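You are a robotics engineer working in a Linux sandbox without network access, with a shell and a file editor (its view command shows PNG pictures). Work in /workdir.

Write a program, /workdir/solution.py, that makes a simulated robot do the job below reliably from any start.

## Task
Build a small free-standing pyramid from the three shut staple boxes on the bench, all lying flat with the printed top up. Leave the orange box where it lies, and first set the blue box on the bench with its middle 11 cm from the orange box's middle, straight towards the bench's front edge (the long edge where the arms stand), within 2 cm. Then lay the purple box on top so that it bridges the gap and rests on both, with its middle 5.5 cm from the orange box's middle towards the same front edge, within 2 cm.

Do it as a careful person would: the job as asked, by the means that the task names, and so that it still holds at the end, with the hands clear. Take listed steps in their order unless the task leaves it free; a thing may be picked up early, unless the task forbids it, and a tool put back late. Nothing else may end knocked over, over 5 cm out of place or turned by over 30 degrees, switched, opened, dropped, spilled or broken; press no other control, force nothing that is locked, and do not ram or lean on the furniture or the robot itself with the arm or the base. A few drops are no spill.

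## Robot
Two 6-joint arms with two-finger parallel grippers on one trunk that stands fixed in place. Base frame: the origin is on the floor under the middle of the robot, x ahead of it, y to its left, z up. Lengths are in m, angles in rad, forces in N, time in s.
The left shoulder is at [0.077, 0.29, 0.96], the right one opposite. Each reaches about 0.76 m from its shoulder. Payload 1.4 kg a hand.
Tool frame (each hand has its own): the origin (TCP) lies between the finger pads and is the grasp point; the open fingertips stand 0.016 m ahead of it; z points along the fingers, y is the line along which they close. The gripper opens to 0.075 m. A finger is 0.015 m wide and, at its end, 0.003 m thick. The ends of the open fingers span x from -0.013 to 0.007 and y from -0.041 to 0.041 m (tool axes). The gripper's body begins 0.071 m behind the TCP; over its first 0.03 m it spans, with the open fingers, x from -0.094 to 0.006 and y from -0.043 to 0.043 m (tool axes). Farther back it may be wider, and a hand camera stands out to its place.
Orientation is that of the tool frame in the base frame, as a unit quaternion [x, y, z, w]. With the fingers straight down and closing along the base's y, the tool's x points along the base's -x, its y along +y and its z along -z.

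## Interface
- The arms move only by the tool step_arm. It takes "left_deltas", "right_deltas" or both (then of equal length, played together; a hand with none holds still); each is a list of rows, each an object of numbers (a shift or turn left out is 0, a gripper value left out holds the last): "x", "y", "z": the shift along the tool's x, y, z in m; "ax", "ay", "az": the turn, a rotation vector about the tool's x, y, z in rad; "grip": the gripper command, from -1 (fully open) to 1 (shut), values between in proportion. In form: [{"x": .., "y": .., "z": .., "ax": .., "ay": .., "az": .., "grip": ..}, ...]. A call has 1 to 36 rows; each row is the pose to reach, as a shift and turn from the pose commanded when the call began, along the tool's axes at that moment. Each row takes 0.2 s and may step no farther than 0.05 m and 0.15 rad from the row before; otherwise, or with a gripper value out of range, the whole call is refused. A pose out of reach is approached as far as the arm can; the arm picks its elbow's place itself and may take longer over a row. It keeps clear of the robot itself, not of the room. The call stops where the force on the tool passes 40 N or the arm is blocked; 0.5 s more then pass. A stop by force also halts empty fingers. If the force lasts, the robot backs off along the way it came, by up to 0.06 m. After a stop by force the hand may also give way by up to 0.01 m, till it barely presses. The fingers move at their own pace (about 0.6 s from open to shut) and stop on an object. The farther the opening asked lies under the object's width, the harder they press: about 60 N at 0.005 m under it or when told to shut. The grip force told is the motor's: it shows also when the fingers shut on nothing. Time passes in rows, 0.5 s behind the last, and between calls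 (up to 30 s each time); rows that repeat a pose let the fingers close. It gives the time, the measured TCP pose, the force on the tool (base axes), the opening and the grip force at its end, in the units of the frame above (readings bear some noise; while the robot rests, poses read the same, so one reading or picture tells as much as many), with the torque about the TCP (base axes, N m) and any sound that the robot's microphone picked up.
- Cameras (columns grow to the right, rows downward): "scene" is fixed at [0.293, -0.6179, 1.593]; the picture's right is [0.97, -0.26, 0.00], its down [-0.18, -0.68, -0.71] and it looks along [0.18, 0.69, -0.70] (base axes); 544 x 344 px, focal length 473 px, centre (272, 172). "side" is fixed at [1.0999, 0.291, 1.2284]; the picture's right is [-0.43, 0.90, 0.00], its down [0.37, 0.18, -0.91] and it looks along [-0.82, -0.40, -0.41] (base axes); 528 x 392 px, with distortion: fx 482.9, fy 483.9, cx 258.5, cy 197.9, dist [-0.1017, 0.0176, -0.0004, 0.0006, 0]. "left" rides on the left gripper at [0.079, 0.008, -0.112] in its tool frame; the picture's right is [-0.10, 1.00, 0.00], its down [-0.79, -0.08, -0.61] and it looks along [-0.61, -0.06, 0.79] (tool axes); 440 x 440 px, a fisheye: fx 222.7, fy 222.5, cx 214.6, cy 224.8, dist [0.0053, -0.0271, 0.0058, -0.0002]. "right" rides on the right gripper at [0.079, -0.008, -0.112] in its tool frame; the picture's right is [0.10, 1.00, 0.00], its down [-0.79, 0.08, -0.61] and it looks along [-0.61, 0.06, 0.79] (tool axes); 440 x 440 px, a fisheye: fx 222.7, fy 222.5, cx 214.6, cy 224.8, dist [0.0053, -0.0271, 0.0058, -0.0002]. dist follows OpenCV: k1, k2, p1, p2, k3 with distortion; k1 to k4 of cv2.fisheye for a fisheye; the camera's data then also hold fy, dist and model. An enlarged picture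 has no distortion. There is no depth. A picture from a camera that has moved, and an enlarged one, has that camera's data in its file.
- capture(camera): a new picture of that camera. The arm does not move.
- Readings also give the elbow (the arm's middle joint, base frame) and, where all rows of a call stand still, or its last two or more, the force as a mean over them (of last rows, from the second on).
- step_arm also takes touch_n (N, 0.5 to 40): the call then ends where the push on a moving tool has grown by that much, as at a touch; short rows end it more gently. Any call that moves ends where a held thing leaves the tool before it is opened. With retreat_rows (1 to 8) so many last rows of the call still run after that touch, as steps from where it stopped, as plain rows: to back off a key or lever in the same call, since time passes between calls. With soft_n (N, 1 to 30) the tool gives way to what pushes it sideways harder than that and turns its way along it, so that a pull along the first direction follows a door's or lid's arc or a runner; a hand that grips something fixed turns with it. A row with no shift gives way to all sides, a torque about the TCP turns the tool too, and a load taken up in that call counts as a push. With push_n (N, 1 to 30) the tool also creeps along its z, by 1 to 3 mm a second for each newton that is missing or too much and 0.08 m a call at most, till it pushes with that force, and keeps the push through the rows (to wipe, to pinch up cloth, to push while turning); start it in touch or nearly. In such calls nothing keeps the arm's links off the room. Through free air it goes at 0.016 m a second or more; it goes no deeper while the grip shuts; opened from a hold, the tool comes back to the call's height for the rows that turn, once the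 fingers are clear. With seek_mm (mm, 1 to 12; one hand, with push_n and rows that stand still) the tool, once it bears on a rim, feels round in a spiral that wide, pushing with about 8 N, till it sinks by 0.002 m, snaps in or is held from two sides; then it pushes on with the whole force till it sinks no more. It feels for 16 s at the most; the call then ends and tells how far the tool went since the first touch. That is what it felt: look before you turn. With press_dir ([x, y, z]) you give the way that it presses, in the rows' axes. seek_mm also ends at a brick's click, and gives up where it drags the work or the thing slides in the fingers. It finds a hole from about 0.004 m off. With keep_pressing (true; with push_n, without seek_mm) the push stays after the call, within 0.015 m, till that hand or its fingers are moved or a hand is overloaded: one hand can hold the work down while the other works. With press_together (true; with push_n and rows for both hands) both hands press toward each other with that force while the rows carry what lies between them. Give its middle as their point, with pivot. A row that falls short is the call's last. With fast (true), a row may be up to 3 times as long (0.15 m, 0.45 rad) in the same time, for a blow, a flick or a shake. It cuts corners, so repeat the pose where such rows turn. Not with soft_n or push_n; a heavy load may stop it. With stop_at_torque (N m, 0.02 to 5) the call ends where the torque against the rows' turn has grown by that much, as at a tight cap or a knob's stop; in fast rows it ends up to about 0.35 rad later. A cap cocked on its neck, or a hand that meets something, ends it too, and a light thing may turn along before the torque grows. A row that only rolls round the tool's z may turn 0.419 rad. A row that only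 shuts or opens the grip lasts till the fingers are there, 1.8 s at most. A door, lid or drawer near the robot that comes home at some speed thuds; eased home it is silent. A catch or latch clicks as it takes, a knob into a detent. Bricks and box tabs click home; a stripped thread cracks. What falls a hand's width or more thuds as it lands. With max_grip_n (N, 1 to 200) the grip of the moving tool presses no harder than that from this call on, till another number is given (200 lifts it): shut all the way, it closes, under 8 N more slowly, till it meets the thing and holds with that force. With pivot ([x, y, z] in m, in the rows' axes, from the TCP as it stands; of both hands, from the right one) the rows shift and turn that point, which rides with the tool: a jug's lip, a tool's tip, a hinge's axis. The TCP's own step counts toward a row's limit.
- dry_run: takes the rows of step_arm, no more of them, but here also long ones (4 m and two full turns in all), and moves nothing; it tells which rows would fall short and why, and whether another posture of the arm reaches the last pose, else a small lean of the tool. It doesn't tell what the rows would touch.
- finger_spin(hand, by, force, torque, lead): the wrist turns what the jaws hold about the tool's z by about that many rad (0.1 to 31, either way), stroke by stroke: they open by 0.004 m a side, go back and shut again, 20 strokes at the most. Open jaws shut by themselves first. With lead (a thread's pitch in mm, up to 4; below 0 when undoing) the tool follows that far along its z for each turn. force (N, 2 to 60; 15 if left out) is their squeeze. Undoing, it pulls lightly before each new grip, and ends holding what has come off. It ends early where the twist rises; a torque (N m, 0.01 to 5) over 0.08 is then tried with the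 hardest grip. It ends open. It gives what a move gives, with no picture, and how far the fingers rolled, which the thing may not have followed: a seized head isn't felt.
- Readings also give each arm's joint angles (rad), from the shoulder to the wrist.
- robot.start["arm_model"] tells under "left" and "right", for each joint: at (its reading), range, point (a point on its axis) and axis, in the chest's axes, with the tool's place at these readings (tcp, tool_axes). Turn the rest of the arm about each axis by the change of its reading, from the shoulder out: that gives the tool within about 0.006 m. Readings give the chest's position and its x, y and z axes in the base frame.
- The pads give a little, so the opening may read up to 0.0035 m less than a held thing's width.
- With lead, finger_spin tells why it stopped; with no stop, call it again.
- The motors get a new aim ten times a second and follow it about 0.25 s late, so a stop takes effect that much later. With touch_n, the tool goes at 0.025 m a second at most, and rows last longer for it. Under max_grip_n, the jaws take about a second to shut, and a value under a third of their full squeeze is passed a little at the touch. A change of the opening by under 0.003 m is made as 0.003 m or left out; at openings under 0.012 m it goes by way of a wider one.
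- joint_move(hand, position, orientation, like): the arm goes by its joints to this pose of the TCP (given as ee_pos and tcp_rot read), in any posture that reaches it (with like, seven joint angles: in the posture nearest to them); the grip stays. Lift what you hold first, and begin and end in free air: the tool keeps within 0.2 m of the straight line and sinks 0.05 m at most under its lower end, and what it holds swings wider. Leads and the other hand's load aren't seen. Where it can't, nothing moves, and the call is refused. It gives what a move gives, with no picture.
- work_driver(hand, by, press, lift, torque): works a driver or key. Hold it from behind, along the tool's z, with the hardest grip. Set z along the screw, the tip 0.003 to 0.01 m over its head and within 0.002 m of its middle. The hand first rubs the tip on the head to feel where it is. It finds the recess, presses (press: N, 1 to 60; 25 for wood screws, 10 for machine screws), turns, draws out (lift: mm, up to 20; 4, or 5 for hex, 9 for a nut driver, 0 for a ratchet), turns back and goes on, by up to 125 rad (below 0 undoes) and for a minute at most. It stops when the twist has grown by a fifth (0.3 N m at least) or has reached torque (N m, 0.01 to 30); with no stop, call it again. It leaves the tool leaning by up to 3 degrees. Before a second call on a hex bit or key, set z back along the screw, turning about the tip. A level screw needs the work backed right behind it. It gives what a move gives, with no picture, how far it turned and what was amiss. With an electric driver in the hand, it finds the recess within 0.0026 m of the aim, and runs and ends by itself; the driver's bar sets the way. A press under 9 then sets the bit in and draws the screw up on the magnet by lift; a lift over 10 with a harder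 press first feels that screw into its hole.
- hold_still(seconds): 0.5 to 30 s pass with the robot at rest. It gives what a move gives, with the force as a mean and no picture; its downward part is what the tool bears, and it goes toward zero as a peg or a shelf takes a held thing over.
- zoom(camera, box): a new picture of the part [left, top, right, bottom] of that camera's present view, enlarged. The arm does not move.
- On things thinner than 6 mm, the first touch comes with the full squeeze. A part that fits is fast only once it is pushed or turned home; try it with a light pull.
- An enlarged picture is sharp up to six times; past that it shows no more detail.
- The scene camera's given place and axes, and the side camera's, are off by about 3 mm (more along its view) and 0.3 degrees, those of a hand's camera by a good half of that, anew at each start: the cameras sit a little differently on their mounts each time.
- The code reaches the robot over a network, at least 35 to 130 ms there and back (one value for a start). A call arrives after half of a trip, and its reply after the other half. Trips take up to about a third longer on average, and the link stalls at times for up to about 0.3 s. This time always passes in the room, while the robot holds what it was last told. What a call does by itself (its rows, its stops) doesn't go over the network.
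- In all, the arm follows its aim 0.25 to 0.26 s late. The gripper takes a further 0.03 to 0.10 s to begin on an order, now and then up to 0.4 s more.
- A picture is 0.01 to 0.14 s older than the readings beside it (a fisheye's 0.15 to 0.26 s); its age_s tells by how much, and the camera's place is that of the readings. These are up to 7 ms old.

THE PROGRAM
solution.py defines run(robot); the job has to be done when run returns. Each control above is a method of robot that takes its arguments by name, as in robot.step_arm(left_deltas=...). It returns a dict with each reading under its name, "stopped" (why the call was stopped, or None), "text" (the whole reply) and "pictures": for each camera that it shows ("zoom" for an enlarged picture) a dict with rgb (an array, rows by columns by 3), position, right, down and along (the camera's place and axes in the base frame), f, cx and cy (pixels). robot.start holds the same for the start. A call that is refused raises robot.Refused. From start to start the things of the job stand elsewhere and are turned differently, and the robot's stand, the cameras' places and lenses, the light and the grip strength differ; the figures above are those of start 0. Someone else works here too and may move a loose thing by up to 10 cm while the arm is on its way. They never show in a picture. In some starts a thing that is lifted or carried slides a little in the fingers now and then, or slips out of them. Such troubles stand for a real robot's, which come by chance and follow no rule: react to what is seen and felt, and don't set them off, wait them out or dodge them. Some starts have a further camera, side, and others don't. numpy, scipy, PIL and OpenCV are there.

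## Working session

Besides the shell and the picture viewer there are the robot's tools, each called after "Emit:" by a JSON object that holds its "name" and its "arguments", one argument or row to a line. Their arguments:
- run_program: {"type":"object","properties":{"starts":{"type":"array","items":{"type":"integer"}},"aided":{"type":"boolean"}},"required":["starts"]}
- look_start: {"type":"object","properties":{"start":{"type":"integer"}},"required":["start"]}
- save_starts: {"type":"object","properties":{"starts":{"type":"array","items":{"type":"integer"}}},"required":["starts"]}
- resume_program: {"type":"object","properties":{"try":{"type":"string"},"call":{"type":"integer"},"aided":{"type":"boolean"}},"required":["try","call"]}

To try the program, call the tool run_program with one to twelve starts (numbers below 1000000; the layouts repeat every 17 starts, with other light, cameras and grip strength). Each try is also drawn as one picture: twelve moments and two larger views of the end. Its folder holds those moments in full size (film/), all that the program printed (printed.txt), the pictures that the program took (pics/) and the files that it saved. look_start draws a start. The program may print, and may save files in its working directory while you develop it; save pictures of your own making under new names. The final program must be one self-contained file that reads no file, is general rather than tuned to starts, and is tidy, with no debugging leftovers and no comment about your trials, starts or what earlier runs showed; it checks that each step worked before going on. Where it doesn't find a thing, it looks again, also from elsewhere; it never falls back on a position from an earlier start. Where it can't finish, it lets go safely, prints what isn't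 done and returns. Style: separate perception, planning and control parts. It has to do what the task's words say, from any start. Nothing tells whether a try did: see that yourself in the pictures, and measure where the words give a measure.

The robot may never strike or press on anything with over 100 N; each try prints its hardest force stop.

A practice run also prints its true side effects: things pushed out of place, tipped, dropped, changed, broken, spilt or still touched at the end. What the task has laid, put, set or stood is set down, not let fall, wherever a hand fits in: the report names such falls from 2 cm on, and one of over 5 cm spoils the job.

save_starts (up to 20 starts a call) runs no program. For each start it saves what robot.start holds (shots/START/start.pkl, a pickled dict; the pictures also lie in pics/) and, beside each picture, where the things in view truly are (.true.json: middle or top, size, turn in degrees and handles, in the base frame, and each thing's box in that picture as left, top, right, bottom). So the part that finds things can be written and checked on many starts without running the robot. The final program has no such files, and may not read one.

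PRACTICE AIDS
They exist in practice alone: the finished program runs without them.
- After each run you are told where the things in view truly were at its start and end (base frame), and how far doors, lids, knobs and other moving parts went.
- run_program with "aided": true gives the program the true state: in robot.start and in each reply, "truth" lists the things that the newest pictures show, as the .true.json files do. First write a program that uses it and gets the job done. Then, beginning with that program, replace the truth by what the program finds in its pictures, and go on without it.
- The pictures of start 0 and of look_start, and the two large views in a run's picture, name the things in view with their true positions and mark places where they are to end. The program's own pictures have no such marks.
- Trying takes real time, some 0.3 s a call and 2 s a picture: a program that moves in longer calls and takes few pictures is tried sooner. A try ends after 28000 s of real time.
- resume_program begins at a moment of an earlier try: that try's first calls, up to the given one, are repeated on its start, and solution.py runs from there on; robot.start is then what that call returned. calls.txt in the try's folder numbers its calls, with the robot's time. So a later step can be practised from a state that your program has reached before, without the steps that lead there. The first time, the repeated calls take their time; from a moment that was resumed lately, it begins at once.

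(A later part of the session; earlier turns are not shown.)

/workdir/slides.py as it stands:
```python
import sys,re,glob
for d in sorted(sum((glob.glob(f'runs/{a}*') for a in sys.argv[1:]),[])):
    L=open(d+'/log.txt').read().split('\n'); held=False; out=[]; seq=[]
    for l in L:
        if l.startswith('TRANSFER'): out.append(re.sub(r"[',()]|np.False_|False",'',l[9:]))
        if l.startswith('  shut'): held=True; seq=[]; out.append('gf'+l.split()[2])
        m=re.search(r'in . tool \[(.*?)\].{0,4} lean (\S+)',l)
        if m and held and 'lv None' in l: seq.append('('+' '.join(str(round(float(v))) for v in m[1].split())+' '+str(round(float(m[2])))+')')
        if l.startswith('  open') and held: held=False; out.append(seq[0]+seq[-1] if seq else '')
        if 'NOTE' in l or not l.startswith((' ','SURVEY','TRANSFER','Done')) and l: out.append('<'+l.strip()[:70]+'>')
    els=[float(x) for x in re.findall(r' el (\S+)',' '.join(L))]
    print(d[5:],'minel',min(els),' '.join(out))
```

Emit:
{"name": "run_program", "arguments": {
  "starts": [37,150,43,44,45,46,47,48,49,50,51,52]
}}

```text
start 37: the program ran to its end; ended at 113 s after 112 calls; force stops 0; side effects: none; picture: runs/016_start37/film.png
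truly, at the start (base frame, m): stock staple box middle [0.405, -0.373, 0.795], turned -90.0 degrees; main bench top [0.76, -0.46, 0.78], turned -90.0 degrees; stock staple box middle [0.384, 0.07, 0.795], turned -90.0 degrees; stock staple box flap middle [0.336, 0.07, 0.798], turned to -0.0 degrees (shut 0.0, open 90.0); stock staple box flap middle [0.357, -0.373, 0.798], turned to -0.0 degrees (shut 0.0, open 90.0); seat wadding middle [0.279, -0.779, 0.841], its own corners [[0.355, -0.63, 0.852], [0.181, -0.9, 0.854], [0.181, -0.957, 0.829], [0.392, -0.611, 0.829]], 86% lying open; stock staple box flap middle [0.571, -0.094, 0.798], turned to -0.0 degrees (shut 0.0, open 90.0); stock staple box middle [0.619, -0.094, 0.795], turned -90.0 degrees
truly, at the end (base frame, m): stock staple box middle [0.509, -0.093, 0.795], turned -90.0 degrees; main bench top [0.76, -0.46, 0.78], turned -90.0 degrees; stock staple box middle [0.569, -0.092, 0.825], turned -90.0 degrees; stock staple box flap middle [0.521, -0.092, 0.828], turned to -0.0 degrees (shut 0.0, open 90.0); stock staple box flap middle [0.461, -0.093, 0.798], turned to -0.0 degrees (shut 0.0, open 90.0); stock staple box middle [0.619, -0.094, 0.795], turned -90.0 degrees; staple strip middle [0.663, -0.405, 0.783], turned 143.0 degrees; staple strip middle [0.629, -0.452, 0.783], turned 172.0 degrees; magazine cover middle [0.645, 0.507, 0.813], slid to 0.0 (shut 0.0, open 0.095); stapler trigger middle [0.679, 0.466, 0.803], turned to -0.0 degrees (shut 0.0, open 17.0); staple strip middle [0.635, -0.464, 0.788], turned -155.0 degrees; staple strip middle [0.646, -0.475, 0.789], turned -153.0 degrees; staple strip middle [0.673, -0.463, 0.783], turned 172.0 degrees; air stapler middle [0.696,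 0.515, 0.803], turned 88.0 degrees; staple strip middle [0.66, -0.485, 0.783], turned 177.0 degrees
truly, parts that move: stock staple box flap turns from 0 (shut) to 90 (open) degrees: -0 at the start, -0 to -0 on the way, -0 at the end; stock staple box flap turns from 0 (shut) to 90 (open) degrees: -0 at the start, -0 to -0 on the way, -0 at the end; stock staple box flap turns from 0 (shut) to 90 (open) degrees: -0 at the start, -0 to -0 on the way, -0 at the end; stock staple box flap turns from 0 (shut) to 90 (open) degrees: -0 at the start, -0 to -0 on the way, -0 at the end; stock staple box flap turns from 0 (shut) to 90 (open) degrees: -0 at the start, -0 to -0 on the way, -0 at the end; stock staple box flap turns from 0 (shut) to 90 (open) degrees: -0 at the start, -0 to -0 on the way, -0 at the end; stock staple box flap turns from 0 (shut) to 90 (open) degrees: -0 at the start, -0 to -0 on the way, -0 at the end; stock staple box flap turns from 0 (shut) to 90 (open) degrees: -0 at the start, -0 to -0 on the way, -0 at the end
Done: the blue box lies in front of the orange one, and the purple box bridges both.

start 150: the program ran to its end; ended at 115 s after 113 calls; force stops 0; side effects: none; picture: runs/016_start150/film.png
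truly, at the start (base frame, m): stock staple box middle [0.504, -0.184, 0.795], turned -90.0 degrees; main bench top [0.76, -0.46, 0.78], turned -90.0 degrees; stock staple box middle [0.466, 0.152, 0.795], turned -90.0 degrees; stock staple box flap middle [0.456, -0.184, 0.798], turned to -0.0 degrees (shut 0.0, open 90.0); stock staple box flap middle [0.418, 0.152, 0.798], turned to -0.0 degrees (shut 0.0, open 90.0); stock staple box flap middle [0.566, -0.047, 0.798], turned to -0.0 degrees (shut 0.0, open 90.0); stock staple box middle [0.614, -0.047, 0.795], turned -90.0 degrees; staple strip middle [0.663, -0.405, 0.783], turned 143.0 degrees; staple strip middle [0.629, -0.452, 0.783], turned 172.0 degrees; staple strip middle [0.635, -0.464, 0.788], turned -155.0 degrees; staple strip middle [0.646, -0.475, 0.789], turned -153.0 degrees
truly, at the end (base frame, m): stock staple box middle [0.504, -0.05, 0.795], turned -89.0 degrees; main bench top [0.76, -0.46, 0.78], turned -90.0 degrees; stock staple box middle [0.561, -0.049, 0.825], turned -90.0 degrees; stock staple box flap middle [0.513, -0.049, 0.828], turned to -0.0 degrees (shut 0.0, open 90.0); stock staple box flap middle [0.456, -0.05, 0.798], turned to -0.0 degrees (shut 0.0, open 90.0); stock staple box flap middle [0.566, -0.047, 0.798], turned to -0.0 degrees (shut 0.0, open 90.0); stock staple box middle [0.614, -0.047, 0.795], turned -90.0 degrees; staple strip middle [0.629, -0.452, 0.783], turned 172.0 degrees; staple strip middle [0.635, -0.464, 0.788], turned -155.0 degrees; staple strip middle [0.663, -0.405, 0.783], turned 143.0 degrees; staple strip middle [0.646, -0.475, 0.789], turned -153.0 degrees; staple strip middle [0.673, -0.463, 0.783], turned 172.0 degrees; staple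 strip middle [0.66, -0.485, 0.783], turned 177.0 degrees; staple strip middle [0.646, -0.509, 0.783], turned -174.0 degrees; staple strip middle [0.658, -0.523, 0.787], turned -135.0 degrees
truly, parts that move: stock staple box flap turns from 0 (shut) to 90 (open) degrees: -0 at the start, -0 to -0 on the way, -0 at the end; stock staple box flap turns from 0 (shut) to 90 (open) degrees: -0 at the start, -0 to -0 on the way, -0 at the end; stock staple box flap turns from 0 (shut) to 90 (open) degrees: -0 at the start, -0 to -0 on the way, -0 at the end; magazine cover slides from 0 (shut) to 95 (open) mm: 0 at the start, 0 to 0 on the way, 0 at the end; stapler trigger turns from 0 (shut) to 17 (open) degrees: -0 at the start, -0 to -0 on the way, -0 at the end; stock staple box flap turns from 0 (shut) to 90 (open) degrees: -0 at the start, -0 to -0 on the way, -0 at the end; stock staple box flap turns from 0 (shut) to 90 (open) degrees: -0 at the start, -0 to -0 on the way, -0 at the end; stock staple box flap turns from 0 (shut) to 90 (open) degrees: -0 at the start, -0 to -0 on the way, -0 at the end
Done: the blue box lies in front of the orange one, and the purple box bridges both.

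start 43: the program ran to its end; ended at 115 s after 115 calls; force stops 0; side effects: none; picture: runs/016_start43/film.png
truly, at the start (base frame, m): stock staple box middle [0.37, -0.212, 0.795], turned -90.0 degrees; main bench top [0.76, -0.46, 0.78], turned -90.0 degrees; stock staple box middle [0.332, 0.292, 0.795], turned -90.0 degrees; stock staple box flap middle [0.284, 0.292, 0.798], turned to -0.0 degrees (shut 0.0, open 90.0); stock staple box flap middle [0.322, -0.212, 0.798], turned to -0.0 degrees (shut 0.0, open 90.0); stock staple box flap middle [0.496, 0.11, 0.798], turned to -0.0 degrees (shut 0.0, open 90.0); stock staple box middle [0.544, 0.11, 0.795], turned -90.0 degrees; magazine cover middle [0.645, 0.507, 0.813], slid to 0.0 (shut 0.0, open 0.095); stapler trigger middle [0.679, 0.466, 0.803], turned to -0.0 degrees (shut 0.0, open 17.0); air stapler middle [0.696, 0.515, 0.803], turned 88.0 degrees
truly, at the end (base frame, m): stock staple box middle [0.434, 0.112, 0.795], turned -90.0 degrees; main bench top [0.76, -0.46, 0.78], turned -90.0 degrees; stock staple box middle [0.491, 0.11, 0.825], turned -90.0 degrees; stock staple box flap middle [0.442, 0.11, 0.828], turned to -0.0 degrees (shut 0.0, open 90.0); stock staple box flap middle [0.386, 0.111, 0.798], turned to -0.0 degrees (shut 0.0, open 90.0); stock staple box middle [0.544, 0.11, 0.795], turned -90.0 degrees; stapler trigger middle [0.679, 0.466, 0.803], turned to -0.0 degrees (shut 0.0, open 17.0)
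truly, parts that move: stock staple box flap turns from 0 (shut) to 90 (open) degrees: -0 at the start, -0 to -0 on the way, -0 at the end; stock staple box flap turns from 0 (shut) to 90 (open) degrees: -0 at the start, -0 to -0 on the way, -0 at the end; stock staple box flap turns from 0 (shut) to 90 (open) degrees: -0 at the start, -0 to -0 on the way, -0 at the end; magazine cover slides from 0 (shut) to 95 (open) mm: 0 at the start, 0 to 0 on the way, 0 at the end; stapler trigger turns from 0 (shut) to 17 (open) degrees: -0 at the start, -0 to -0 on the way, -0 at the end; orange stapler catch slides from 0 (shut) to 10 (open) mm: -0 at the start, -0 to -0 on the way, -0 at the end; stock staple box flap turns from 0 (shut) to 90 (open) degrees: -0 at the start, -0 to -0 on the way, -0 at the end; stock staple box flap turns from 0 (shut) to 90 (open) degrees: -0 at the start, -0 to -0 on the way, -0 at the end
Done: the blue box lies in front of the orange one, and the purple box bridges both.

start 44: the program ran to its end; ended at 112 s after 112 calls; force stops 0; side effects: none; picture: runs/016_start44/film.png
truly, at the start (base frame, m): stock staple box middle [0.441, -0.21, 0.795], turned -90.0 degrees; main bench top [0.76, -0.46, 0.78], turned -90.0 degrees; stock staple box middle [0.416, 0.261, 0.795], turned -90.0 degrees; stock staple box flap middle [0.368, 0.261, 0.798], turned to -0.0 degrees (shut 0.0, open 90.0); stock staple box flap middle [0.393, -0.21, 0.798], turned to -0.0 degrees (shut 0.0, open 90.0); stock staple box flap middle [0.572, 0.074, 0.798], turned to -0.0 degrees (shut 0.0, open 90.0); stock staple box middle [0.62, 0.074, 0.795], turned -90.0 degrees
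truly, at the end (base frame, m): stock staple box middle [0.512, 0.076, 0.795], turned -89.0 degrees; main bench top [0.76, -0.46, 0.78], turned -90.0 degrees; stock staple box middle [0.563, 0.074, 0.825], turned -90.0 degrees; stock staple box flap middle [0.515, 0.073, 0.828], turned to -0.0 degrees (shut 0.0, open 90.0); stock staple box flap middle [0.464, 0.076, 0.798], turned to -0.0 degrees (shut 0.0, open 90.0); stock staple box middle [0.62, 0.074, 0.795], turned -90.0 degrees; stapler trigger middle [0.679, 0.466, 0.803], turned to -0.0 degrees (shut 0.0, open 17.0)
truly, parts that move: stock staple box flap turns from 0 (shut) to 90 (open) degrees: -0 at the start, -0 to -0 on the way, -0 at the end; stock staple box flap turns from 0 (shut) to 90 (open) degrees: -0 at the start, -0 to -0 on the way, -0 at the end; stock staple box flap turns from 0 (shut) to 90 (open) degrees: -0 at the start, -0 to -0 on the way, -0 at the end; magazine cover slides from 0 (shut) to 95 (open) mm: 0 at the start, 0 to 0 on the way, 0 at the end; stapler trigger turns from 0 (shut) to 17 (open) degrees: -0 at the start, -0 to -0 on the way, -0 at the end; stock staple box flap turns from 0 (shut) to 90 (open) degrees: -0 at the start, -0 to -0 on the way, -0 at the end; stock staple box flap turns from 0 (shut) to 90 (open) degrees: -0 at the start, -0 to -0 on the way, -0 at the end; stock staple box flap turns from 0 (shut) to 90 (open) degrees: -0 at the start, -0 to -0 on the way, -0 at the end
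Done: the blue box lies in front of the orange one, and the purple box bridges both.

start 45: the program ran to its end; ended at 128 s after 118 calls; force stops 0; side effects: none; picture: runs/016_start45/film.png
truly, at the start (base frame, m): stock staple box middle [0.424, -0.297, 0.795], turned -90.0 degrees; main bench top [0.81, -0.41, 0.78], turned -90.0 degrees; stock staple box middle [0.451, 0.149, 0.795], turned -90.0 degrees; stock staple box flap middle [0.403, 0.149, 0.798], turned to -0.0 degrees (shut 0.0, open 90.0); stock staple box flap middle [0.376, -0.297, 0.798], turned to -0.0 degrees (shut 0.0, open 90.0); stock staple box flap middle [0.58, 0.007, 0.798], turned to -0.0 degrees (shut 0.0, open 90.0); stock staple box middle [0.628, 0.007, 0.795], turned -90.0 degrees; staple strip middle [0.679, -0.402, 0.783], turned 172.0 degrees; staple strip middle [0.685, -0.414, 0.788], turned -155.0 degrees; staple strip middle [0.713, -0.355, 0.783], turned 143.0 degrees
truly, at the end (base frame, m): stock staple box middle [0.517, 0.004, 0.795], turned -89.0 degrees; main bench top [0.81, -0.41, 0.78], turned -90.0 degrees; stock staple box middle [0.574, 0.005, 0.825], turned -90.0 degrees; stock staple box flap middle [0.526, 0.005, 0.828], turned to -0.0 degrees (shut 0.0, open 90.0); stock staple box flap middle [0.469, 0.004, 0.798], turned to -0.0 degrees (shut 0.0, open 90.0); stock staple box middle [0.628, 0.007, 0.795], turned -90.0 degrees; staple strip middle [0.679, -0.402, 0.783], turned 172.0 degrees; staple strip middle [0.685, -0.414, 0.788], turned -155.0 degrees; staple strip middle [0.713, -0.355, 0.783], turned 143.0 degrees; staple strip middle [0.696, -0.425, 0.789], turned -153.0 degrees; staple strip middle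 [0.71, -0.435, 0.783], turned 177.0 degrees; staple strip middle [0.696, -0.459, 0.783], turned -174.0 degrees; staple strip middle [0.723, -0.413, 0.783], turned 172.0 degrees; staple strip middle [0.708, -0.473, 0.787], turned -135.0 degrees
truly, parts that move: stock staple box flap turns from 0 (shut) to 90 (open) degrees: -0 at the start, -0 to -0 on the way, -0 at the end; stock staple box flap turns from 0 (shut) to 90 (open) degrees: -0 at the start, -0 to -0 on the way, -0 at the end; stock staple box flap turns from 0 (shut) to 90 (open) degrees: -0 at the start, -0 to 0.5 on the way, 0.5 at the end; stock staple box flap turns from 0 (shut) to 90 (open) degrees: -0 at the start, -0 to -0 on the way, -0 at the end; stock staple box flap turns from 0 (shut) to 90 (open) degrees: -0 at the start, -0 to -0 on the way, -0 at the end; stock staple box flap turns from 0 (shut) to 90 (open) degrees: -0 at the start, -0 to -0 on the way, -0 at the end; stock staple box flap turns from 0 (shut) to 90 (open) degrees: -0 at the start, -0 to -0 on the way, -0 at the end; stock staple box flap turns from 0 (shut) to 90 (open) degrees: -0 at the start, -0 to -0 on the way, -0 at the end
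Done: the blue box lies in front of the orange one, and the purple box bridges both.

start 46: the program ran to its end; ended at 116 s after 122 calls; force stops 0; side effects: none; picture: runs/016_start46/film.png
truly, at the start (base frame, m): stock staple box middle [0.358, -0.188, 0.795], turned -90.0 degrees; main bench top [0.76, -0.46, 0.78], turned -90.0 degrees; stock staple box middle [0.32, 0.08, 0.795], turned -90.0 degrees; stock staple box flap middle [0.31, -0.188, 0.798], turned to -0.0 degrees (shut 0.0, open 90.0); stock staple box flap middle [0.272, 0.08, 0.798], turned to -0.0 degrees (shut 0.0, open 90.0); stock staple box flap middle [0.546, 0.006, 0.798], turned to -0.0 degrees (shut 0.0, open 90.0); stock staple box middle [0.594, 0.006, 0.795], turned -90.0 degrees; staple strip middle [0.663, -0.405, 0.783], turned 143.0 degrees; staple strip middle [0.629, -0.452, 0.783], turned 172.0 degrees; staple strip middle [0.635, -0.464, 0.788], turned -155.0 degrees; staple strip middle [0.646, -0.475, 0.789], turned -153.0 degrees
truly, at the end (base frame, m): stock staple box middle [0.485, 0.005, 0.795], turned -90.0 degrees; main bench top [0.76, -0.46, 0.78], turned -90.0 degrees; stock staple box middle [0.54, 0.005, 0.825], turned -90.0 degrees; stock staple box flap middle [0.492, 0.006, 0.828], turned to -0.0 degrees (shut 0.0, open 90.0); stock staple box flap middle [0.437, 0.005, 0.798], turned to -0.0 degrees (shut 0.0, open 90.0); stock staple box middle [0.594, 0.006, 0.795], turned -90.0 degrees; staple strip middle [0.663, -0.405, 0.783], turned 143.0 degrees; staple strip middle [0.629, -0.452, 0.783], turned 172.0 degrees; staple strip middle [0.635, -0.464, 0.788], turned -155.0 degrees; staple strip middle [0.646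, -0.475, 0.789], turned -153.0 degrees; staple strip middle [0.673, -0.463, 0.783], turned 172.0 degrees; staple strip middle [0.66, -0.485, 0.783], turned 177.0 degrees; staple strip middle [0.646, -0.509, 0.783], turned -174.0 degrees
truly, parts that move: stock staple box flap turns from 0 (shut) to 90 (open) degrees: -0 at the start, -0 to -0 on the way, -0 at the end; stock staple box flap turns from 0 (shut) to 90 (open) degrees: -0 at the start, -0 to -0 on the way, -0 at the end; stock staple box flap turns from 0 (shut) to 90 (open) degrees: -0 at the start, -0 to -0 on the way, -0 at the end; magazine cover slides from 0 (shut) to 95 (open) mm: 0 at the start, 0 to 0 on the way, 0 at the end; stapler trigger turns from 0 (shut) to 17 (open) degrees: -0 at the start, -0 to -0 on the way, -0 at the end; orange stapler catch slides from 0 (shut) to 10 (open) mm: -0 at the start, -0 to -0 on the way, -0 at the end; stock staple box flap turns from 0 (shut) to 90 (open) degrees: -0 at the start, -0 to -0 on the way, -0 at the end; stock staple box flap turns from 0 (shut) to 90 (open) degrees: -0 at the start, -0 to -0 on the way, -0 at the end
Done: the blue box lies in front of the orange one, and the purple box bridges both.

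start 47: the program ran to its end; ended at 118 s after 118 calls; force stops 0; side effects: none; picture: runs/016_start47/film.png
truly, at the start (base frame, m): stock staple box middle [0.373, -0.189, 0.795], turned -90.0 degrees; main bench top [0.71, -0.46, 0.78], turned -90.0 degrees; stock staple box middle [0.348, 0.341, 0.795], turned -90.0 degrees; stock staple box flap middle [0.325, -0.189, 0.798], turned to -0.0 degrees (shut 0.0, open 90.0); stock staple box flap middle [0.3, 0.341, 0.798], turned to -0.0 degrees (shut 0.0, open 90.0); stock staple box flap middle [0.518, 0.118, 0.798], turned to -0.0 degrees (shut 0.0, open 90.0); stock staple box middle [0.566, 0.118, 0.795], turned -90.0 degrees
truly, at the end (base frame, m): stock staple box middle [0.457, 0.118, 0.795], turned -90.0 degrees; main bench top [0.71, -0.46, 0.78], turned -90.0 degrees; stock staple box middle [0.514, 0.116, 0.825], turned -90.0 degrees; stock staple box flap middle [0.466, 0.116, 0.828], turned to -0.0 degrees (shut 0.0, open 90.0); stock staple box flap middle [0.518, 0.118, 0.798], turned to -0.0 degrees (shut 0.0, open 90.0); stock staple box flap middle [0.409, 0.118, 0.798], turned to -0.0 degrees (shut 0.0, open 90.0); stock staple box middle [0.566, 0.118, 0.795], turned -90.0 degrees; stapler trigger middle [0.629, 0.466, 0.803], turned to -0.0 degrees (shut 0.0, open 17.0); air stapler middle [0.646, 0.515, 0.803], turned 88.0 degrees; staple strip middle [0.613, -0.405, 0.783], turned 143.0 degrees; magazine cover middle [0.595, 0.507, 0.813], slid to 0.0 (shut 0.0, open 0.095); staple strip middle [0.579, -0.452, 0.783], turned 172.0 degrees
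truly, parts that move: stock staple box flap turns from 0 (shut) to 90 (open) degrees: -0 at the start, -0 to -0 on the way, -0 at the end; stock staple box flap turns from 0 (shut) to 90 (open) degrees: -0 at the start, -0 to -0 on the way, -0 at the end; stock staple box flap turns from 0 (shut) to 90 (open) degrees: -0 at the start, -0 to -0 on the way, -0 at the end; magazine cover slides from 0 (shut) to 95 (open) mm: 0 at the start, 0 to 0 on the way, 0 at the end; stapler trigger turns from 0 (shut) to 17 (open) degrees: -0 at the start, -0 to -0 on the way, -0 at the end; orange stapler catch slides from 0 (shut) to 10 (open) mm: -0 at the start, -0 to -0 on the way, -0 at the end; stock staple box flap turns from 0 (shut) to 90 (open) degrees: -0 at the start, -0 to -0 on the way, -0 at the end; stock staple box flap turns from 0 (shut) to 90 (open) degrees: -0 at the start, -0 to -0 on the way, -0 at the end
Done: the blue box lies in front of the orange one, and the purple box bridges both.

start 48: the program ran to its end; ended at 123 s after 120 calls; force stops 0; side effects: none; picture: runs/016_start48/film.png
truly, at the start (base frame, m): stock staple box middle [0.504, -0.184, 0.795], turned -90.0 degrees; main bench top [0.76, -0.46, 0.78], turned -90.0 degrees; stock staple box middle [0.466, 0.152, 0.795], turned -90.0 degrees; stock staple box flap middle [0.418, 0.152, 0.798], turned to -0.0 degrees (shut 0.0, open 90.0); seat wadding middle [0.279, -0.779, 0.841], its own corners [[0.355, -0.63, 0.852], [0.181, -0.9, 0.854], [0.181, -0.957, 0.829], [0.392, -0.611, 0.829]], 86% lying open; stock staple box flap middle [0.566, -0.047, 0.798], turned to -0.0 degrees (shut 0.0, open 90.0); stock staple box flap middle [0.456, -0.184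, 0.798], turned to -0.0 degrees (shut 0.0, open 90.0); stock staple box middle [0.614, -0.047, 0.795], turned -90.0 degrees; staple strip middle [0.629, -0.452, 0.783], turned 172.0 degrees; staple strip middle [0.635, -0.464, 0.788], turned -155.0 degrees; staple strip middle [0.646, -0.475, 0.789], turned -153.0 degrees
truly, at the end (base frame, m): stock staple box middle [0.505, -0.048, 0.795], turned -90.0 degrees; main bench top [0.76, -0.46, 0.78], turned -90.0 degrees; stock staple box middle [0.56, -0.049, 0.825], turned -90.0 degrees; stock staple box flap middle [0.511, -0.049, 0.828], turned to -0.0 degrees (shut 0.0, open 90.0); stock staple box flap middle [0.457, -0.048, 0.798], turned to -0.0 degrees (shut 0.0, open 90.0); stock staple box flap middle [0.566, -0.047, 0.798], turned to -0.0 degrees (shut 0.0, open 90.0); stock staple box middle [0.614, -0.047, 0.795], turned -90.0 degrees; staple strip middle [0.629, -0.452, 0.783], turned 172.0 degrees; staple strip middle [0.635, -0.464, 0.788], turned -155.0 degrees; staple strip middle [0.663, -0.405, 0.783], turned 143.0 degrees; staple strip middle [0.646, -0.475, 0.789], turned -153.0 degrees; staple strip middle [0.673, -0.463, 0.783], turned 172.0 degrees; staple strip middle [0.66, -0.485, 0.783], turned 177.0 degrees; staple strip middle [0.646, -0.509, 0.783], turned -174.0 degrees; staple strip middle [0.658, -0.523, 0.787], turned -135.0 degrees
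truly, parts that move: stock staple box flap turns from 0 (shut) to 90 (open) degrees: -0 at the start, -0 to -0 on the way, -0 at the end; stock staple box flap turns from 0 (shut) to 90 (open) degrees: -0 at the start, -0 to -0 on the way, -0 at the end; stock staple box flap turns from 0 (shut) to 90 (open) degrees: -0 at the start, -0 to -0 on the way, -0 at the end; magazine cover slides from 0 (shut) to 95 (open) mm: 0 at the start, 0 to 0 on the way, 0 at the end; stapler trigger turns from 0 (shut) to 17 (open) degrees: -0 at the start, -0 to -0 on the way, -0 at the end; stock staple box flap turns from 0 (shut) to 90 (open) degrees: -0 at the start, -0 to -0 on the way, -0 at the end; stock staple box flap turns from 0 (shut) to 90 (open) degrees: -0 at the start, -0 to -0 on the way, -0 at the end; stock staple box flap turns from 0 (shut) to 90 (open) degrees: -0 at the start, -0 to -0 on the way, -0 at the end
Done: the blue box lies in front of the orange one, and the purple box bridges both.

start 49: the program ran to its end; ended at 114 s after 122 calls; force stops 0; side effects: none; picture: runs/016_start49/film.png
truly, at the start (base frame, m): stock staple box middle [0.425, -0.141, 0.795], turned -90.0 degrees; main bench top [0.81, -0.46, 0.78], turned -90.0 degrees; stock staple box middle [0.389, 0.252, 0.795], turned -90.0 degrees; stock staple box flap middle [0.341, 0.252, 0.798], turned to -0.0 degrees (shut 0.0, open 90.0); stock staple box flap middle [0.495, 0.114, 0.798], turned to -0.0 degrees (shut 0.0, open 90.0); stock staple box middle [0.543, 0.114, 0.795], turned -90.0 degrees; stock staple box flap middle [0.377, -0.141, 0.798], turned to -0.0 degrees (shut 0.0, open 90.0); seat wadding middle [0.329, -0.779, 0.841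], its own corners [[0.405, -0.63, 0.852], [0.231, -0.9, 0.854], [0.231, -0.957, 0.829], [0.442, -0.611, 0.829]], 86% lying open; staple strip middle [0.679, -0.452, 0.783], turned 172.0 degrees; staple strip middle [0.685, -0.464, 0.788], turned -155.0 degrees; staple strip middle [0.696, -0.475, 0.789], turned -153.0 degrees
truly, at the end (base frame, m): stock staple box middle [0.434, 0.114, 0.795], turned -90.0 degrees; main bench top [0.81, -0.46, 0.78], turned -90.0 degrees; stock staple box middle [0.49, 0.114, 0.825], turned -90.0 degrees; stock staple box flap middle [0.441, 0.114, 0.828], turned to -0.0 degrees (shut 0.0, open 90.0); stock staple box middle [0.543, 0.114, 0.795], turned -90.0 degrees; stock staple box flap middle [0.386, 0.114, 0.798], turned to -0.0 degrees (shut 0.0, open 90.0)
truly, parts that move: stock staple box flap turns from 0 (shut) to 90 (open) degrees: -0 at the start, -0 to -0 on the way, -0 at the end; stock staple box flap turns from 0 (shut) to 90 (open) degrees: -0 at the start, -0 to -0 on the way, -0 at the end; stock staple box flap turns from 0 (shut) to 90 (open) degrees: -0 at the start, -0 to -0 on the way, -0 at the end; magazine cover slides from 0 (shut) to 95 (open) mm: 0 at the start, 0 to 0 on the way, 0 at the end; stapler trigger turns from 0 (shut) to 17 (open) degrees: -0 at the start, -0 to -0 on the way, -0 at the end; orange stapler catch slides from 0 (shut) to 10 (open) mm: -0 at the start, -0 to -0 on the way, -0 at the end; stock staple box flap turns from 0 (shut) to 90 (open) degrees: -0 at the start, -0 to -0 on the way, -0 at the end; stock staple box flap turns from 0 (shut) to 90 (open) degrees: -0 at the start, -0 to -0 on the way, -0 at the end
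Done: the blue box lies in front of the orange one, and the purple box bridges both.

start 50: the program ran to its end; ended at 103 s after 103 calls; force stops 0; side effects: none; picture: runs/016_start50/film.png
truly, at the start (base frame, m): stock staple box middle [0.335, 0.02, 0.795], turned -90.0 degrees; main bench top [0.71, -0.41, 0.78], turned -90.0 degrees; stock staple box middle [0.379, 0.281, 0.795], turned -90.0 degrees; stock staple box flap middle [0.287, 0.02, 0.798], turned to -0.0 degrees (shut 0.0, open 90.0); stock staple box flap middle [0.331, 0.281, 0.798], turned to -0.0 degrees (shut 0.0, open 90.0); stock staple box flap middle [0.48, 0.181, 0.798], turned to -0.0 degrees (shut 0.0, open 90.0); stock staple box middle [0.528, 0.181, 0.795], turned -90.0 degrees
truly, at the end (base frame, m): stock staple box middle [0.418, 0.181, 0.795], turned -90.0 degrees; main bench top [0.71, -0.41, 0.78], turned -90.0 degrees; stock staple box middle [0.474, 0.18, 0.825], turned -90.0 degrees; stock staple box flap middle [0.426, 0.179, 0.828], turned to -0.0 degrees (shut 0.0, open 90.0); stock staple box flap middle [0.48, 0.181, 0.798], turned to 0.3 degrees (shut 0.0, open 90.0); stock staple box middle [0.528, 0.181, 0.795], turned -90.0 degrees; stock staple box flap middle [0.37, 0.181, 0.798], turned to -0.0 degrees (shut 0.0, open 90.0); stapler trigger middle [0.629, 0.516, 0.803], turned to -0.0 degrees (shut 0.0, open 17.0); air stapler middle [0.646, 0.565, 0.803], turned 88.0 degrees; magazine cover middle [0.595, 0.557, 0.813], slid to 0.0 (shut 0.0, open 0.095); staple strip middle [0.613, -0.355, 0.783], turned 143.0 degrees; staple strip middle [0.579, -0.402, 0.783], turned 172.0 degrees
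truly, parts that move: stock staple box flap turns from 0 (shut) to 90 (open) degrees: -0 at the start, -0 to -0 on the way, -0 at the end; stock staple box flap turns from 0 (shut) to 90 (open) degrees: -0 at the start, -0 to -0 on the way, -0 at the end; stock staple box flap turns from 0 (shut) to 90 (open) degrees: -0 at the start, -0 to 0.3 on the way, 0.3 at the end; stock staple box flap turns from 0 (shut) to 90 (open) degrees: -0 at the start, -0 to -0 on the way, -0 at the end; stock staple box flap turns from 0 (shut) to 90 (open) degrees: -0 at the start, -0 to -0 on the way, -0 at the end; stock staple box flap turns from 0 (shut) to 90 (open) degrees: -0 at the start, -0 to -0 on the way, -0 at the end; stock staple box flap turns from 0 (shut) to 90 (open) degrees: -0 at the start, -0 to -0 on the way, -0 at the end; stock staple box flap turns from 0 (shut) to 90 (open) degrees: -0 at the start, -0 to -0 on the way, -0 at the end
Done: the blue box lies in front of the orange one, and the purple box bridges both.

start 51: the program ran to its end; ended at 121 s after 113 calls; force stops 0; side effects: none; picture: runs/016_start51/film.png
truly, at the start (base frame, m): stock staple box middle [0.56, -0.164, 0.795], turned -90.0 degrees; main bench top [0.81, -0.46, 0.78], turned -90.0 degrees; stock staple box middle [0.539, 0.165, 0.795], turned -90.0 degrees; stock staple box flap middle [0.491, 0.165, 0.798], turned to -0.0 degrees (shut 0.0, open 90.0); seat wadding middle [0.329, -0.779, 0.841], its own corners [[0.405, -0.63, 0.852], [0.231, -0.9, 0.854], [0.231, -0.957, 0.829], [0.442, -0.611, 0.829]], 86% lying open; stock staple box flap middle [0.512, -0.164, 0.798], turned to -0.0 degrees (shut 0.0, open 90.0); stock staple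 box flap middle [0.634, 0.049, 0.798], turned to -0.0 degrees (shut 0.0, open 90.0); staple strip middle [0.679, -0.452, 0.783], turned 172.0 degrees; staple strip middle [0.685, -0.464, 0.788], turned -155.0 degrees
truly, at the end (base frame, m): stock staple box middle [0.572, 0.047, 0.795], turned -89.0 degrees; main bench top [0.81, -0.46, 0.78], turned -90.0 degrees; stock staple box middle [0.629, 0.045, 0.825], turned -90.0 degrees; stock staple box flap middle [0.581, 0.045, 0.828], turned to -0.0 degrees (shut 0.0, open 90.0); stock staple box flap middle [0.524, 0.047, 0.798], turned to -0.0 degrees (shut 0.0, open 90.0); stock staple box flap middle [0.634, 0.049, 0.798], turned to -0.0 degrees (shut 0.0, open 90.0); stock staple box middle [0.682, 0.049, 0.795], turned -90.0 degrees; staple strip middle [0.713, -0.405, 0.783], turned 143.0 degrees; staple strip middle [0.679, -0.452, 0.783], turned 172.0 degrees; staple strip middle [0.685, -0.464, 0.788], turned -155.0 degrees
truly, parts that move: stock staple box flap turns from 0 (shut) to 90 (open) degrees: -0 at the start, -0 to -0 on the way, -0 at the end; stock staple box flap turns from 0 (shut) to 90 (open) degrees: -0 at the start, -0 to -0 on the way, -0 at the end; stock staple box flap turns from 0 (shut) to 90 (open) degrees: -0 at the start, -0 to -0 on the way, -0 at the end; magazine cover slides from 0 (shut) to 95 (open) mm: 0 at the start, 0 to 0 on the way, 0 at the end; stapler trigger turns from 0 (shut) to 17 (open) degrees: -0 at the start, -0 to -0 on the way, -0 at the end; stock staple box flap turns from 0 (shut) to 90 (open) degrees: -0 at the start, -0 to -0 on the way, -0 at the end; stock staple box flap turns from 0 (shut) to 90 (open) degrees: -0 at the start, -0 to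 -0 on the way, -0 at the end; stock staple box flap turns from 0 (shut) to 90 (open) degrees: -0 at the start, -0 to -0 on the way, -0 at the end
Done: the blue box lies in front of the orange one, and the purple box bridges both.

start 52: the program ran to its end; ended at 158 s after 125 calls; force stops 0; side effects: none; picture: runs/016_start52/film.png
truly, at the start (base frame, m): stock staple box middle [0.476, -0.018, 0.795], turned -90.0 degrees; main bench top [0.81, -0.46, 0.78], turned -90.0 degrees; stock staple box middle [0.456, 0.374, 0.795], turned -90.0 degrees; stock staple box flap middle [0.408, 0.374, 0.798], turned to -0.0 degrees (shut 0.0, open 90.0); stock staple box flap middle [0.635, 0.192, 0.798], turned to -0.0 degrees (shut 0.0, open 90.0); magazine cover middle [0.695, 0.507, 0.813], slid to 0.0 (shut 0.0, open 0.095); seat wadding middle [0.329, -0.779, 0.841], its own corners [[0.405, -0.63, 0.852], [0.231, -0.9, 0.854], [0.231, -0.957, 0.829], [0.442, -0.611, 0.829]], 86% lying open; stock staple box middle [0.683, 0.192, 0.795], turned -90.0 degrees; stock staple box flap middle [0.428, -0.018, 0.798], turned to -0.0 degrees (shut 0.0, open 90.0); staple strip middle [0.679, -0.452, 0.783], turned 172.0 degrees; staple strip middle [0.685, -0.464, 0.788], turned -155.0 degrees; stapler trigger middle [0.729, 0.466, 0.803], turned to -0.0 degrees (shut 0.0, open 17.0); staple strip middle [0.696, -0.475, 0.789], turned -153.0 degrees; staple strip middle [0.713, -0.405, 0.783], turned 143.0 degrees
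truly, at the end (base frame, m): stock staple box middle [0.573, 0.191, 0.795], turned -90.0 degrees; main bench top [0.81, -0.46, 0.78], turned -90.0 degrees; stock staple box middle [0.634, 0.189, 0.825], turned -90.0 degrees; stock staple box flap middle [0.525, 0.192, 0.798], turned to -0.0 degrees (shut 0.0, open 90.0); stock staple box flap middle [0.586, 0.19, 0.828], turned to -0.0 degrees (shut 0.0, open 90.0); stock staple box flap middle [0.635, 0.192, 0.798], turned to 0.0 degrees (shut 0.0, open 90.0); stock staple box middle [0.683, 0.192, 0.795], turned -90.0 degrees
truly, parts that move: stock staple box flap turns from 0 (shut) to 90 (open) degrees: -0 at the start, -0 to -0 on the way, -0 at the end; stock staple box flap turns from 0 (shut) to 90 (open) degrees: -0 at the start, -0 to -0 on the way, 0 at the end; magazine cover slides from 0 (shut) to 95 (open) mm: 0 at the start, 0 to 0 on the way, 0 at the end; stock staple box flap turns from 0 (shut) to 90 (open) degrees: -0 at the start, -0 to -0 on the way, -0 at the end; stapler trigger turns from 0 (shut) to 17 (open) degrees: -0 at the start, -0 to -0 on the way, -0 at the end; stock staple box flap turns from 0 (shut) to 90 (open) degrees: -0 at the start, -0 to -0 on the way, -0 at the end; stock staple box flap turns from 0 (shut) to 90 (open) degrees: -0 at the start, -0 to -0 on the way, -0 at the end; stock staple box flap turns from 0 (shut) to 90 (open) degrees: -0 at the start, -0 to -0 on the way, -0 at the end
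Done: the blue box lies in front of the orange one, and the purple box bridges both.
```

```bash
cd /workdir && export OMP_NUM_THREADS=1 OPENBLAS_NUM_THREADS=1; python3 slides.py 016; cut -c1-150 runs/016_start52/log.txt | grep -v '^      E' | grep -v '^      o' | head -75
```

```text
016_start150 minel 1.05 blue right lean 25 [0.0 0.0 7.0]   gf6.5 (-1 1 6 25)(-1 0 6 25) purple left lean 45 [-20.0 0.0 7.0]   gf9.9 (-19 2 5 46)(-19 2 6 46)
016_start37 minel 1.05 blue right lean 15 [0.0 0.0 7.0]   gf5.3 (-2 0 5 14)(-1 0 4 16) purple right lean 30 [0.0 0.0 7.0]   gf9.8 (-1 -1 5 30)(0 0 4 30)
016_start43 minel 1.04 blue right lean 40 [0.0 0.0 7.0]   gf10.3 (2 1 8 41)(3 1 10 40) purple left lean 15 [0.0 0.0 7.0]   gf9.7 (-1 0 5 15)(-1 1 5 15)
016_start44 minel 1.11 blue right lean 45 [0.0 0.0 7.0]   gf10.1 (-2 -2 5 45)(-4 -1 4 45) purple left lean 35 [0.0 0.0 7.0]   gf10.5 (-1 2 5 36)(0 2 6 37)
016_start45 minel 0.91 blue right lean 35 [0.0 0.0 7.0]   gf11.2 (-2 2 7 36)(-1 1 7 35) purple left lean 45 [0.0 0.0 7.0]   gf11.1 (0 -1 5 46)(0 -1 6 47)
016_start46 minel 0.98 blue right lean 30 [0.0 0.0 7.0]   gf10.2 (-1 -1 6 30)(-1 -1 7 30) purple left lean 35 [0.0 0.0 7.0]   gf10.3 (0 -2 4 35)(2 -2 4 36)
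016_start47 minel 1.1 blue right lean 45 [0.0 0.0 7.0]   gf9.6 (-3 0 5 45)(-4 0 5 45) purple left lean 20 [0.0 0.0 7.0]   gf9.8 (0 0 5 21)(0 1 4 21)
016_start48 minel 1.14 blue right lean 25 [0.0 0.0 7.0]   gf6.2 (-2 -1 5 25)(-1 0 4 26) purple left lean 45 [-20.0 0.0 7.0]   gf11.0 (-19 1 4 45)(-18 1 5 46)
016_start49 minel 1.07 blue right lean 40 [0.0 0.0 7.0]   gf11.1 (-1 -1 7 40)(-1 -2 7 41) purple left lean 15 [0.0 0.0 7.0]   gf11.4 (-1 2 5 16)(1 3 4 16)
016_start50 minel 0.74 blue left lean 0 [0.0 0.0 7.0]   gf9.7 (-2 0 5 -1)(-2 -1 5 -2) purple left lean 10 [0.0 0.0 7.0]   gf7.3 (-1 0 9 7)(0 1 9 9)
016_start51 minel 1.07 blue right lean 45 [-20.0 0.0 7.0]   gf11.4 (-24 2 4 45)(-23 1 4 45) purple left lean 45 [-20.0 0.0 7.0]   gf11.1 (-21 -2 4 45)(-21 -2 5 46)
016_start52 minel 0.9 blue left lean 30 [0.0 0.0 7.0]   gf10.6 (1 1 6 30)(0 0 6 30) purple left lean 40 [0.0 0.0 7.0]   gf11.2 (-1 1 6 40)(-2 1 7 40)
  LOOK sc:o(0.98,0.91,0.5) sc:p(0.94,0.83,1.0) sc:b(0.96,0.89,0.9) ri:b(0.93,0.86,1.0) ri:o(0.96,0.75,1.0) le:p(0.94,0.82,1.0) le:b(0.96,0.84,0.8) si:
      blue [474.9 -15.1 796.4][-0.1 0.1 -0.2] lv 0
      purple [456.9 373.2 796.3][-0.0 -0.0 -0.4] lv 0
SURVEY missing set() z 0.7814 front [-1000.0 8.1 0.0] t 0.0 cpu 8
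TRANSFER ('blue', 'left', 'lean 30', '[0.0 0.0 7.0]', np.False_, False)
  t12.2 r move->[475 -238 1085] err [-5.2 -9.6 -2.3][-2.0 -0.1 -0.4] F[-3.5, 0.0, -3.4] el 1.25 op 0.075 gf 0.1  
  t16.1 l move->[425 -15 890] err [-2.0 2.0 2.4][0.2 0.1 -0.1] F[-2.8, 3.8, -0.3] el 1.39 op 0.075 gf 0.1  
  LOOK le:b(0.94,0.79,1.0) le:o(0.97,0.78,0.9) sc:o(0.98,0.91,0.5) sc:p(0.93,0.83,1.0) sc:b(0.95,0.87,1.0) ri:b(0.93,0.91,1.0) ri:o(0.94,0.89,1.0) si:
      blue [474.4 -15.6 796.5][-0.0 -0.0 -0.2] lv 0
      purple [455.8 374.0 796.3][0.0 -0.0 -0.1] lv 0
  t20.0 l move->[474 -16 841] err [-0.8 -2.0 1.5][-0.3 -0.3 0.4] F[-5.4, 5.4, -0.2] el 1.24 op 0.075 gf 0.1  
  LOOK le:b(0.92,0.78,1.0)
      blue [475.9 -14.6 796.4][0.0 0.0 -0.0] lv 0 in l tool [-2.3 -3.2 45.4] lean 30.3
  t21.4 l move->[476 -15 841] err [0.7 -0.8 -0.7][-0.3 -0.2 -0.1] F[-3.2, 1.6, 0.2] el 1.23 op 0.075 gf 0.0  
  LOOK le:b(0.92,0.79,1.0)
      blue [476.0 -15.0 796.4][0.0 0.0 -0.0] lv 0 in l tool [0.7 -0.5 44.2] lean 30.3
  t22.9 l move->[476 -15 830] err [-0.4 1.0 0.4][0.3 0.5 -0.1] F[-5.5, 3.8, 0.0] el 1.23 op 0.075 gf 0.0 touch 
  t24.2 l move->[476 -15 819] err [3.1 -2.4 4.7][-0.4 -0.4 -0.1] F[-3.4, 3.2, 2.0] el 1.24 op 0.075 gf 0.0 touch 
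  t25.5 l move->[476 -15 813] err [-1.6 2.3 -3.2][0.1 0.0 -0.1] F[-6.9, 5.8, 1.6] el 1.29 op 0.075 gf 0.1 touch 
  t26.7 l move->[476 -15 802] err [-1.8 2.0 -1.3][0.5 0.6 -0.1] F[-4.1, 4.0, 1.1] el 1.28 op 0.075 gf 0.0 touch 
  crept, left -2.3
  LOOK le:b(0.93,0.73,1.0)
      blue [476.1 -15.4 796.3][-0.0 -0.0 -0.0] lv 0 in l tool [-1.9 2.5 5.1] lean 29.3
  shut 0.0626 10.6 [-1.8, 2.1, 0.8]
  t31.1 l move->[476 -15 820] err [-4.1 3.1 -15.1][1.0 1.3 -0.1] F[-1.1, 0.4, -3.0] el 1.27 op 0.0626 gf 10.8  
  t32.6 l move->[476 -15 820] err [-0.1 0.4 -0.8][0.2 0.4 0.1] F[0.6, 0.6, -2.2] el 1.25 op 0.0626 gf 10.5  
  t34.8 l move->[516 90 820] err [1.5 -3.2 5.4][-0.4 -0.2 0.3] F[5.3, -2.8, 0.0] el 1.45 op 0.0626 gf 11.2  
  t35.9 l move->[516 90 820] err [-0.5 -0.4 -0.8][-0.3 -0.3 -0.1] F[4.2, -2.8, -1.0] el 1.49 op 0.0626 gf 10.3  
  LOOK le:b(0.90,0.72,1.0) le:o(0.97,0.55,0.3) sc:o(0.97,0.90,0.5) sc:b(0.90,0.84,0.8) ri:b(0.88,0.91,0.5) ri:o(0.93,0.90,0.9) si:b(0.93,0.84,0.6) si:
      blue [512.2 87.5 814.6][-0.3 0.2 -0.3] lv None in l tool [0.6 0.9 5.6] lean 29.7
  t40.2 l move->[556 194 820] err [0.4 -0.5 6.1][0.1 -0.2 0.1] F[-3.8, 1.3, -0.3] el 1.48 op 0.0626 gf 10.2  
  t41.2 l move->[556 194 820] err [4.5 -1.5 6.9][-0.5 -1.0 -0.1] F[-1.7, -0.3, 1.8] el 1.48 op 0.0626 gf 10.8  
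  t42.5 l move->[556 194 820] err [0.0 0.4 -1.2][-0.1 0.1 0.0] F[-4.3, 0.3, 1.1] el 1.49 op 0.0626 gf 10.9  
  LOOK le:b(0.86,0.71,1.0) sc:o(0.97,0.90,0.5) sc:b(0.88,0.86,0.9) ri:b(0.90,0.91,0.6) ri:o(0.94,0.91,1.0) si:b(0.92,0.83,0.7) si:o(0.87,0.66,0.5)
      blue [555.5 193.2 813.6][-0.4 -0.3 -0.6] lv None in l tool [-0.7 0.7 5.5] lean 29.4
  t45.8 l move->[569 193 810] err [-1.3 -0.5 -0.1][-0.2 -0.1 -0.1] F[-3.4, 0.2, 0.9] el 1.41 op 0.0626 gf 10.8  
  LOOK le:b(0.87,0.71,1.0) sc:o(0.97,0.90,0.5) sc:b(0.86,0.84,0.9) ri:b(0.88,0.90,0.6) ri:o(0.94,0.91,0.9) si:b(0.91,0.84,0.6) si:o(0.88,0.66,0.5)
      blue [569.2 191.2 803.7][-0.0 -0.3 -0.6] lv None in l tool [-0.9 0.7 5.9] lean 29.2
  t48.9 l move->[570 193 800] err [-1.7 -0.3 2.1][0.1 0.2 -0.1] F[-5.8, 1.4, 2.4] el 1.41 op 0.0626 gf 10.8 touch 
  t49.9 l move->[570 193 798] err [0.1 -0.2 3.6][-0.0 0.2 -0.3] F[-7.0, 0.3, 2.9] el 1.40 op 0.0626 gf 10.9 touch 
  t51.0 l move->[570 192 806] err [0.6 -0.3 -3.0][0.0 -0.3 0.3] F[-4.6, 1.3, 1.0] el 1.40 op 0.0626 gf 10.5  
  crept, left 1.3
  LOOK le:b(0.83,0.71,1.0) le:o(0.96,0.75,0.3) sc:o(0.97,0.90,0.5) sc:b(0.88,0.84,0.8) ri:b(0.89,0.91,0.6) ri:o(0.94,0.91,0.9) si:b(0.87,0.81,0.7) si:
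      blue [569.2 193.3 797.3][0.1 -0.1 -0.8] lv None in l tool [0.1 0.4 5.6] lean 29.7
  open 0.0746 [-0.4, 0.1, 1.0]
  t55.8 l move->[569 193 814] err [2.6 1.7 -5.3][0.2 0.1 0.2] F[-4.1, -0.4, -0.2] el 1.36 op 0.0746 gf 0.0 touch 
  t57.1 l move->[569 193 820] err [-1.2 1.3 -9.0][0.4 0.8 -0.0] F[5.5, -0.9, -2.5] el 1.36 op 0.0746 gf 0.1 touch 
  t58.4 l move->[569 193 822] err [-0.6 0.5 -1.2][0.1 0.2 -0.1] F[1.8, -0.2, -1.3] el 1.36 op 0.0746 gf 0.0 touch 
  t59.6 l move->[569 193 832] err [-2.1 0.8 -1.8][0.1 0.3 -0.1] F[-2.2, -0.2, -1.9] el 1.36 op 0.0746 gf 0.1 touch 
  t60.7 l move->[569 193 834] err [1.4 0.7 2.0][0.0 0.0 0.0] F[7.7, -2.4, -1.3] el 1.34 op 0.0746 gf 0.0 touch 
  crept, left -3.0
  t62.3 l move->[535 193 929] err [-2.0 -0.5 -3.4][-0.0 0.2 -0.4] F[2.2, 0.3, -1.7] el 1.35 op 0.0746 gf 0.1  
  LOOK sc:o(0.96,0.91,0.5) sc:b(0.96,0.89,0.9) sc:p(0.94,0.83,1.0) ri:b(0.92,0.85,1.0) ri:o(0.96,0.79,0.9) ri:p(0.98,0.85,0.8) le:b(0.92,0.85,1.0) le:
      blue [572.0 192.1 796.4][-0.1 0.0 -0.4] lv 0
      purple [456.3 373.4 796.2][0.0 0.1 -0.3] lv 0
SURVEY missing set() z 0.7813 front [-1000.0 8.1 0.0] t 62.3 cpu 18
TRANSFER ('purple', 'left', 'lean 40', '[0.0 0.0 7.0]', np.False_, False)
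  t68.9 r move->[383 -3 1072] err [6.1 4.1 7.9][0.8 0.1 0.8] F[-2.9, -3.6, -2.1] el 1.12 op 0.075 gf 0.0  
  t71.5 l move->[392 374 880] err [1.1 -3.0 6.3][-0.2 -0.7 0.8] F[2.9, 0.1, 1.1] el 2.39 op 0.0746 gf 0.0  
  LOOK le:p(0.95,0.76,1.0) le:b(0.92,0.82,0.8) sc:o(0.97,0.91,0.5) sc:b(0.95,0.89,0.9) sc:p(0.93,0.84,1.0) ri:b(0.91,0.86,1.0) ri:p(0.91,0.84,1.0) ri:
      blue [570.5 192.2 796.4][-0.1 0.1 -0.7] lv 0
      purple [456.2 373.8 796.3][-0.0 -0.0 -0.4] lv 0
  t76.0 l move->[456 374 841] err [-3.3 1.0 1.3][-0.1 -0.1 -0.5] F[-3.2, 0.0, 1.1] el 2.24 op 0.0746 gf 0.1  
  LOOK le:p(0.91,0.74,1.0)
      purple [456.6 373.4 796.3][-0.0 -0.0 -0.8] lv 0 in l tool [-4.1 1.6 46.3] lean 39.6
  t77.6 l move->[457 373 832] err [4.2 1.3 4.0][0.2 -0.9 -0.1] F[-1.7, 0.6, 1.4] el 2.24 op 0.0746 gf 0.1 touch 
  t78.9 l move->[457 373 825] err [0.7 -1.0 0.0][0.1 -0.0 0.2] F[-0.2, 0.9, 2.1] el 2.26 op 0.0746 gf 0.1 touch 
  t80.2 l move->[457 373 814] err [0.5 -0.7 0.7][0.1 -0.0 0.2] F[0.2, 0.3, 1.6] el 2.27 op 0.0746 gf 0.0 touch 
  t81.5 l move->[457 373 803] err [-0.6 0.0 -0.2][0.1 0.2 0.1] F[0.4, -0.3, 2.2] el 2.28 op 0.0746 gf 0.0 touch 
  crept, left -0.2
  LOOK le:p(0.95,0.55,1.0)
      purple [457.6 374.1 796.3][0.0 0.0 -0.8] lv 0 in l tool [-1.5 -0.7 6.5] lean 39.9
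  shut 0.0626 11.2 [-1.0, -0.4, 1.2]
  t85.5 l move->[456 373 821] err [-6.1 -1.2 -11.5][-0.4 1.6 -0.0] F[-0.1, -0.8, -2.6] el 2.27 op 0.0626 gf 11.4  
  t86.7 l move->[456 373 821] err [0.1 -0.2 0.6][-0.0 -0.0 -0.0] F[-0.4, -0.2, -1.9] el 2.26 op 0.0626 gf 11.4  
```

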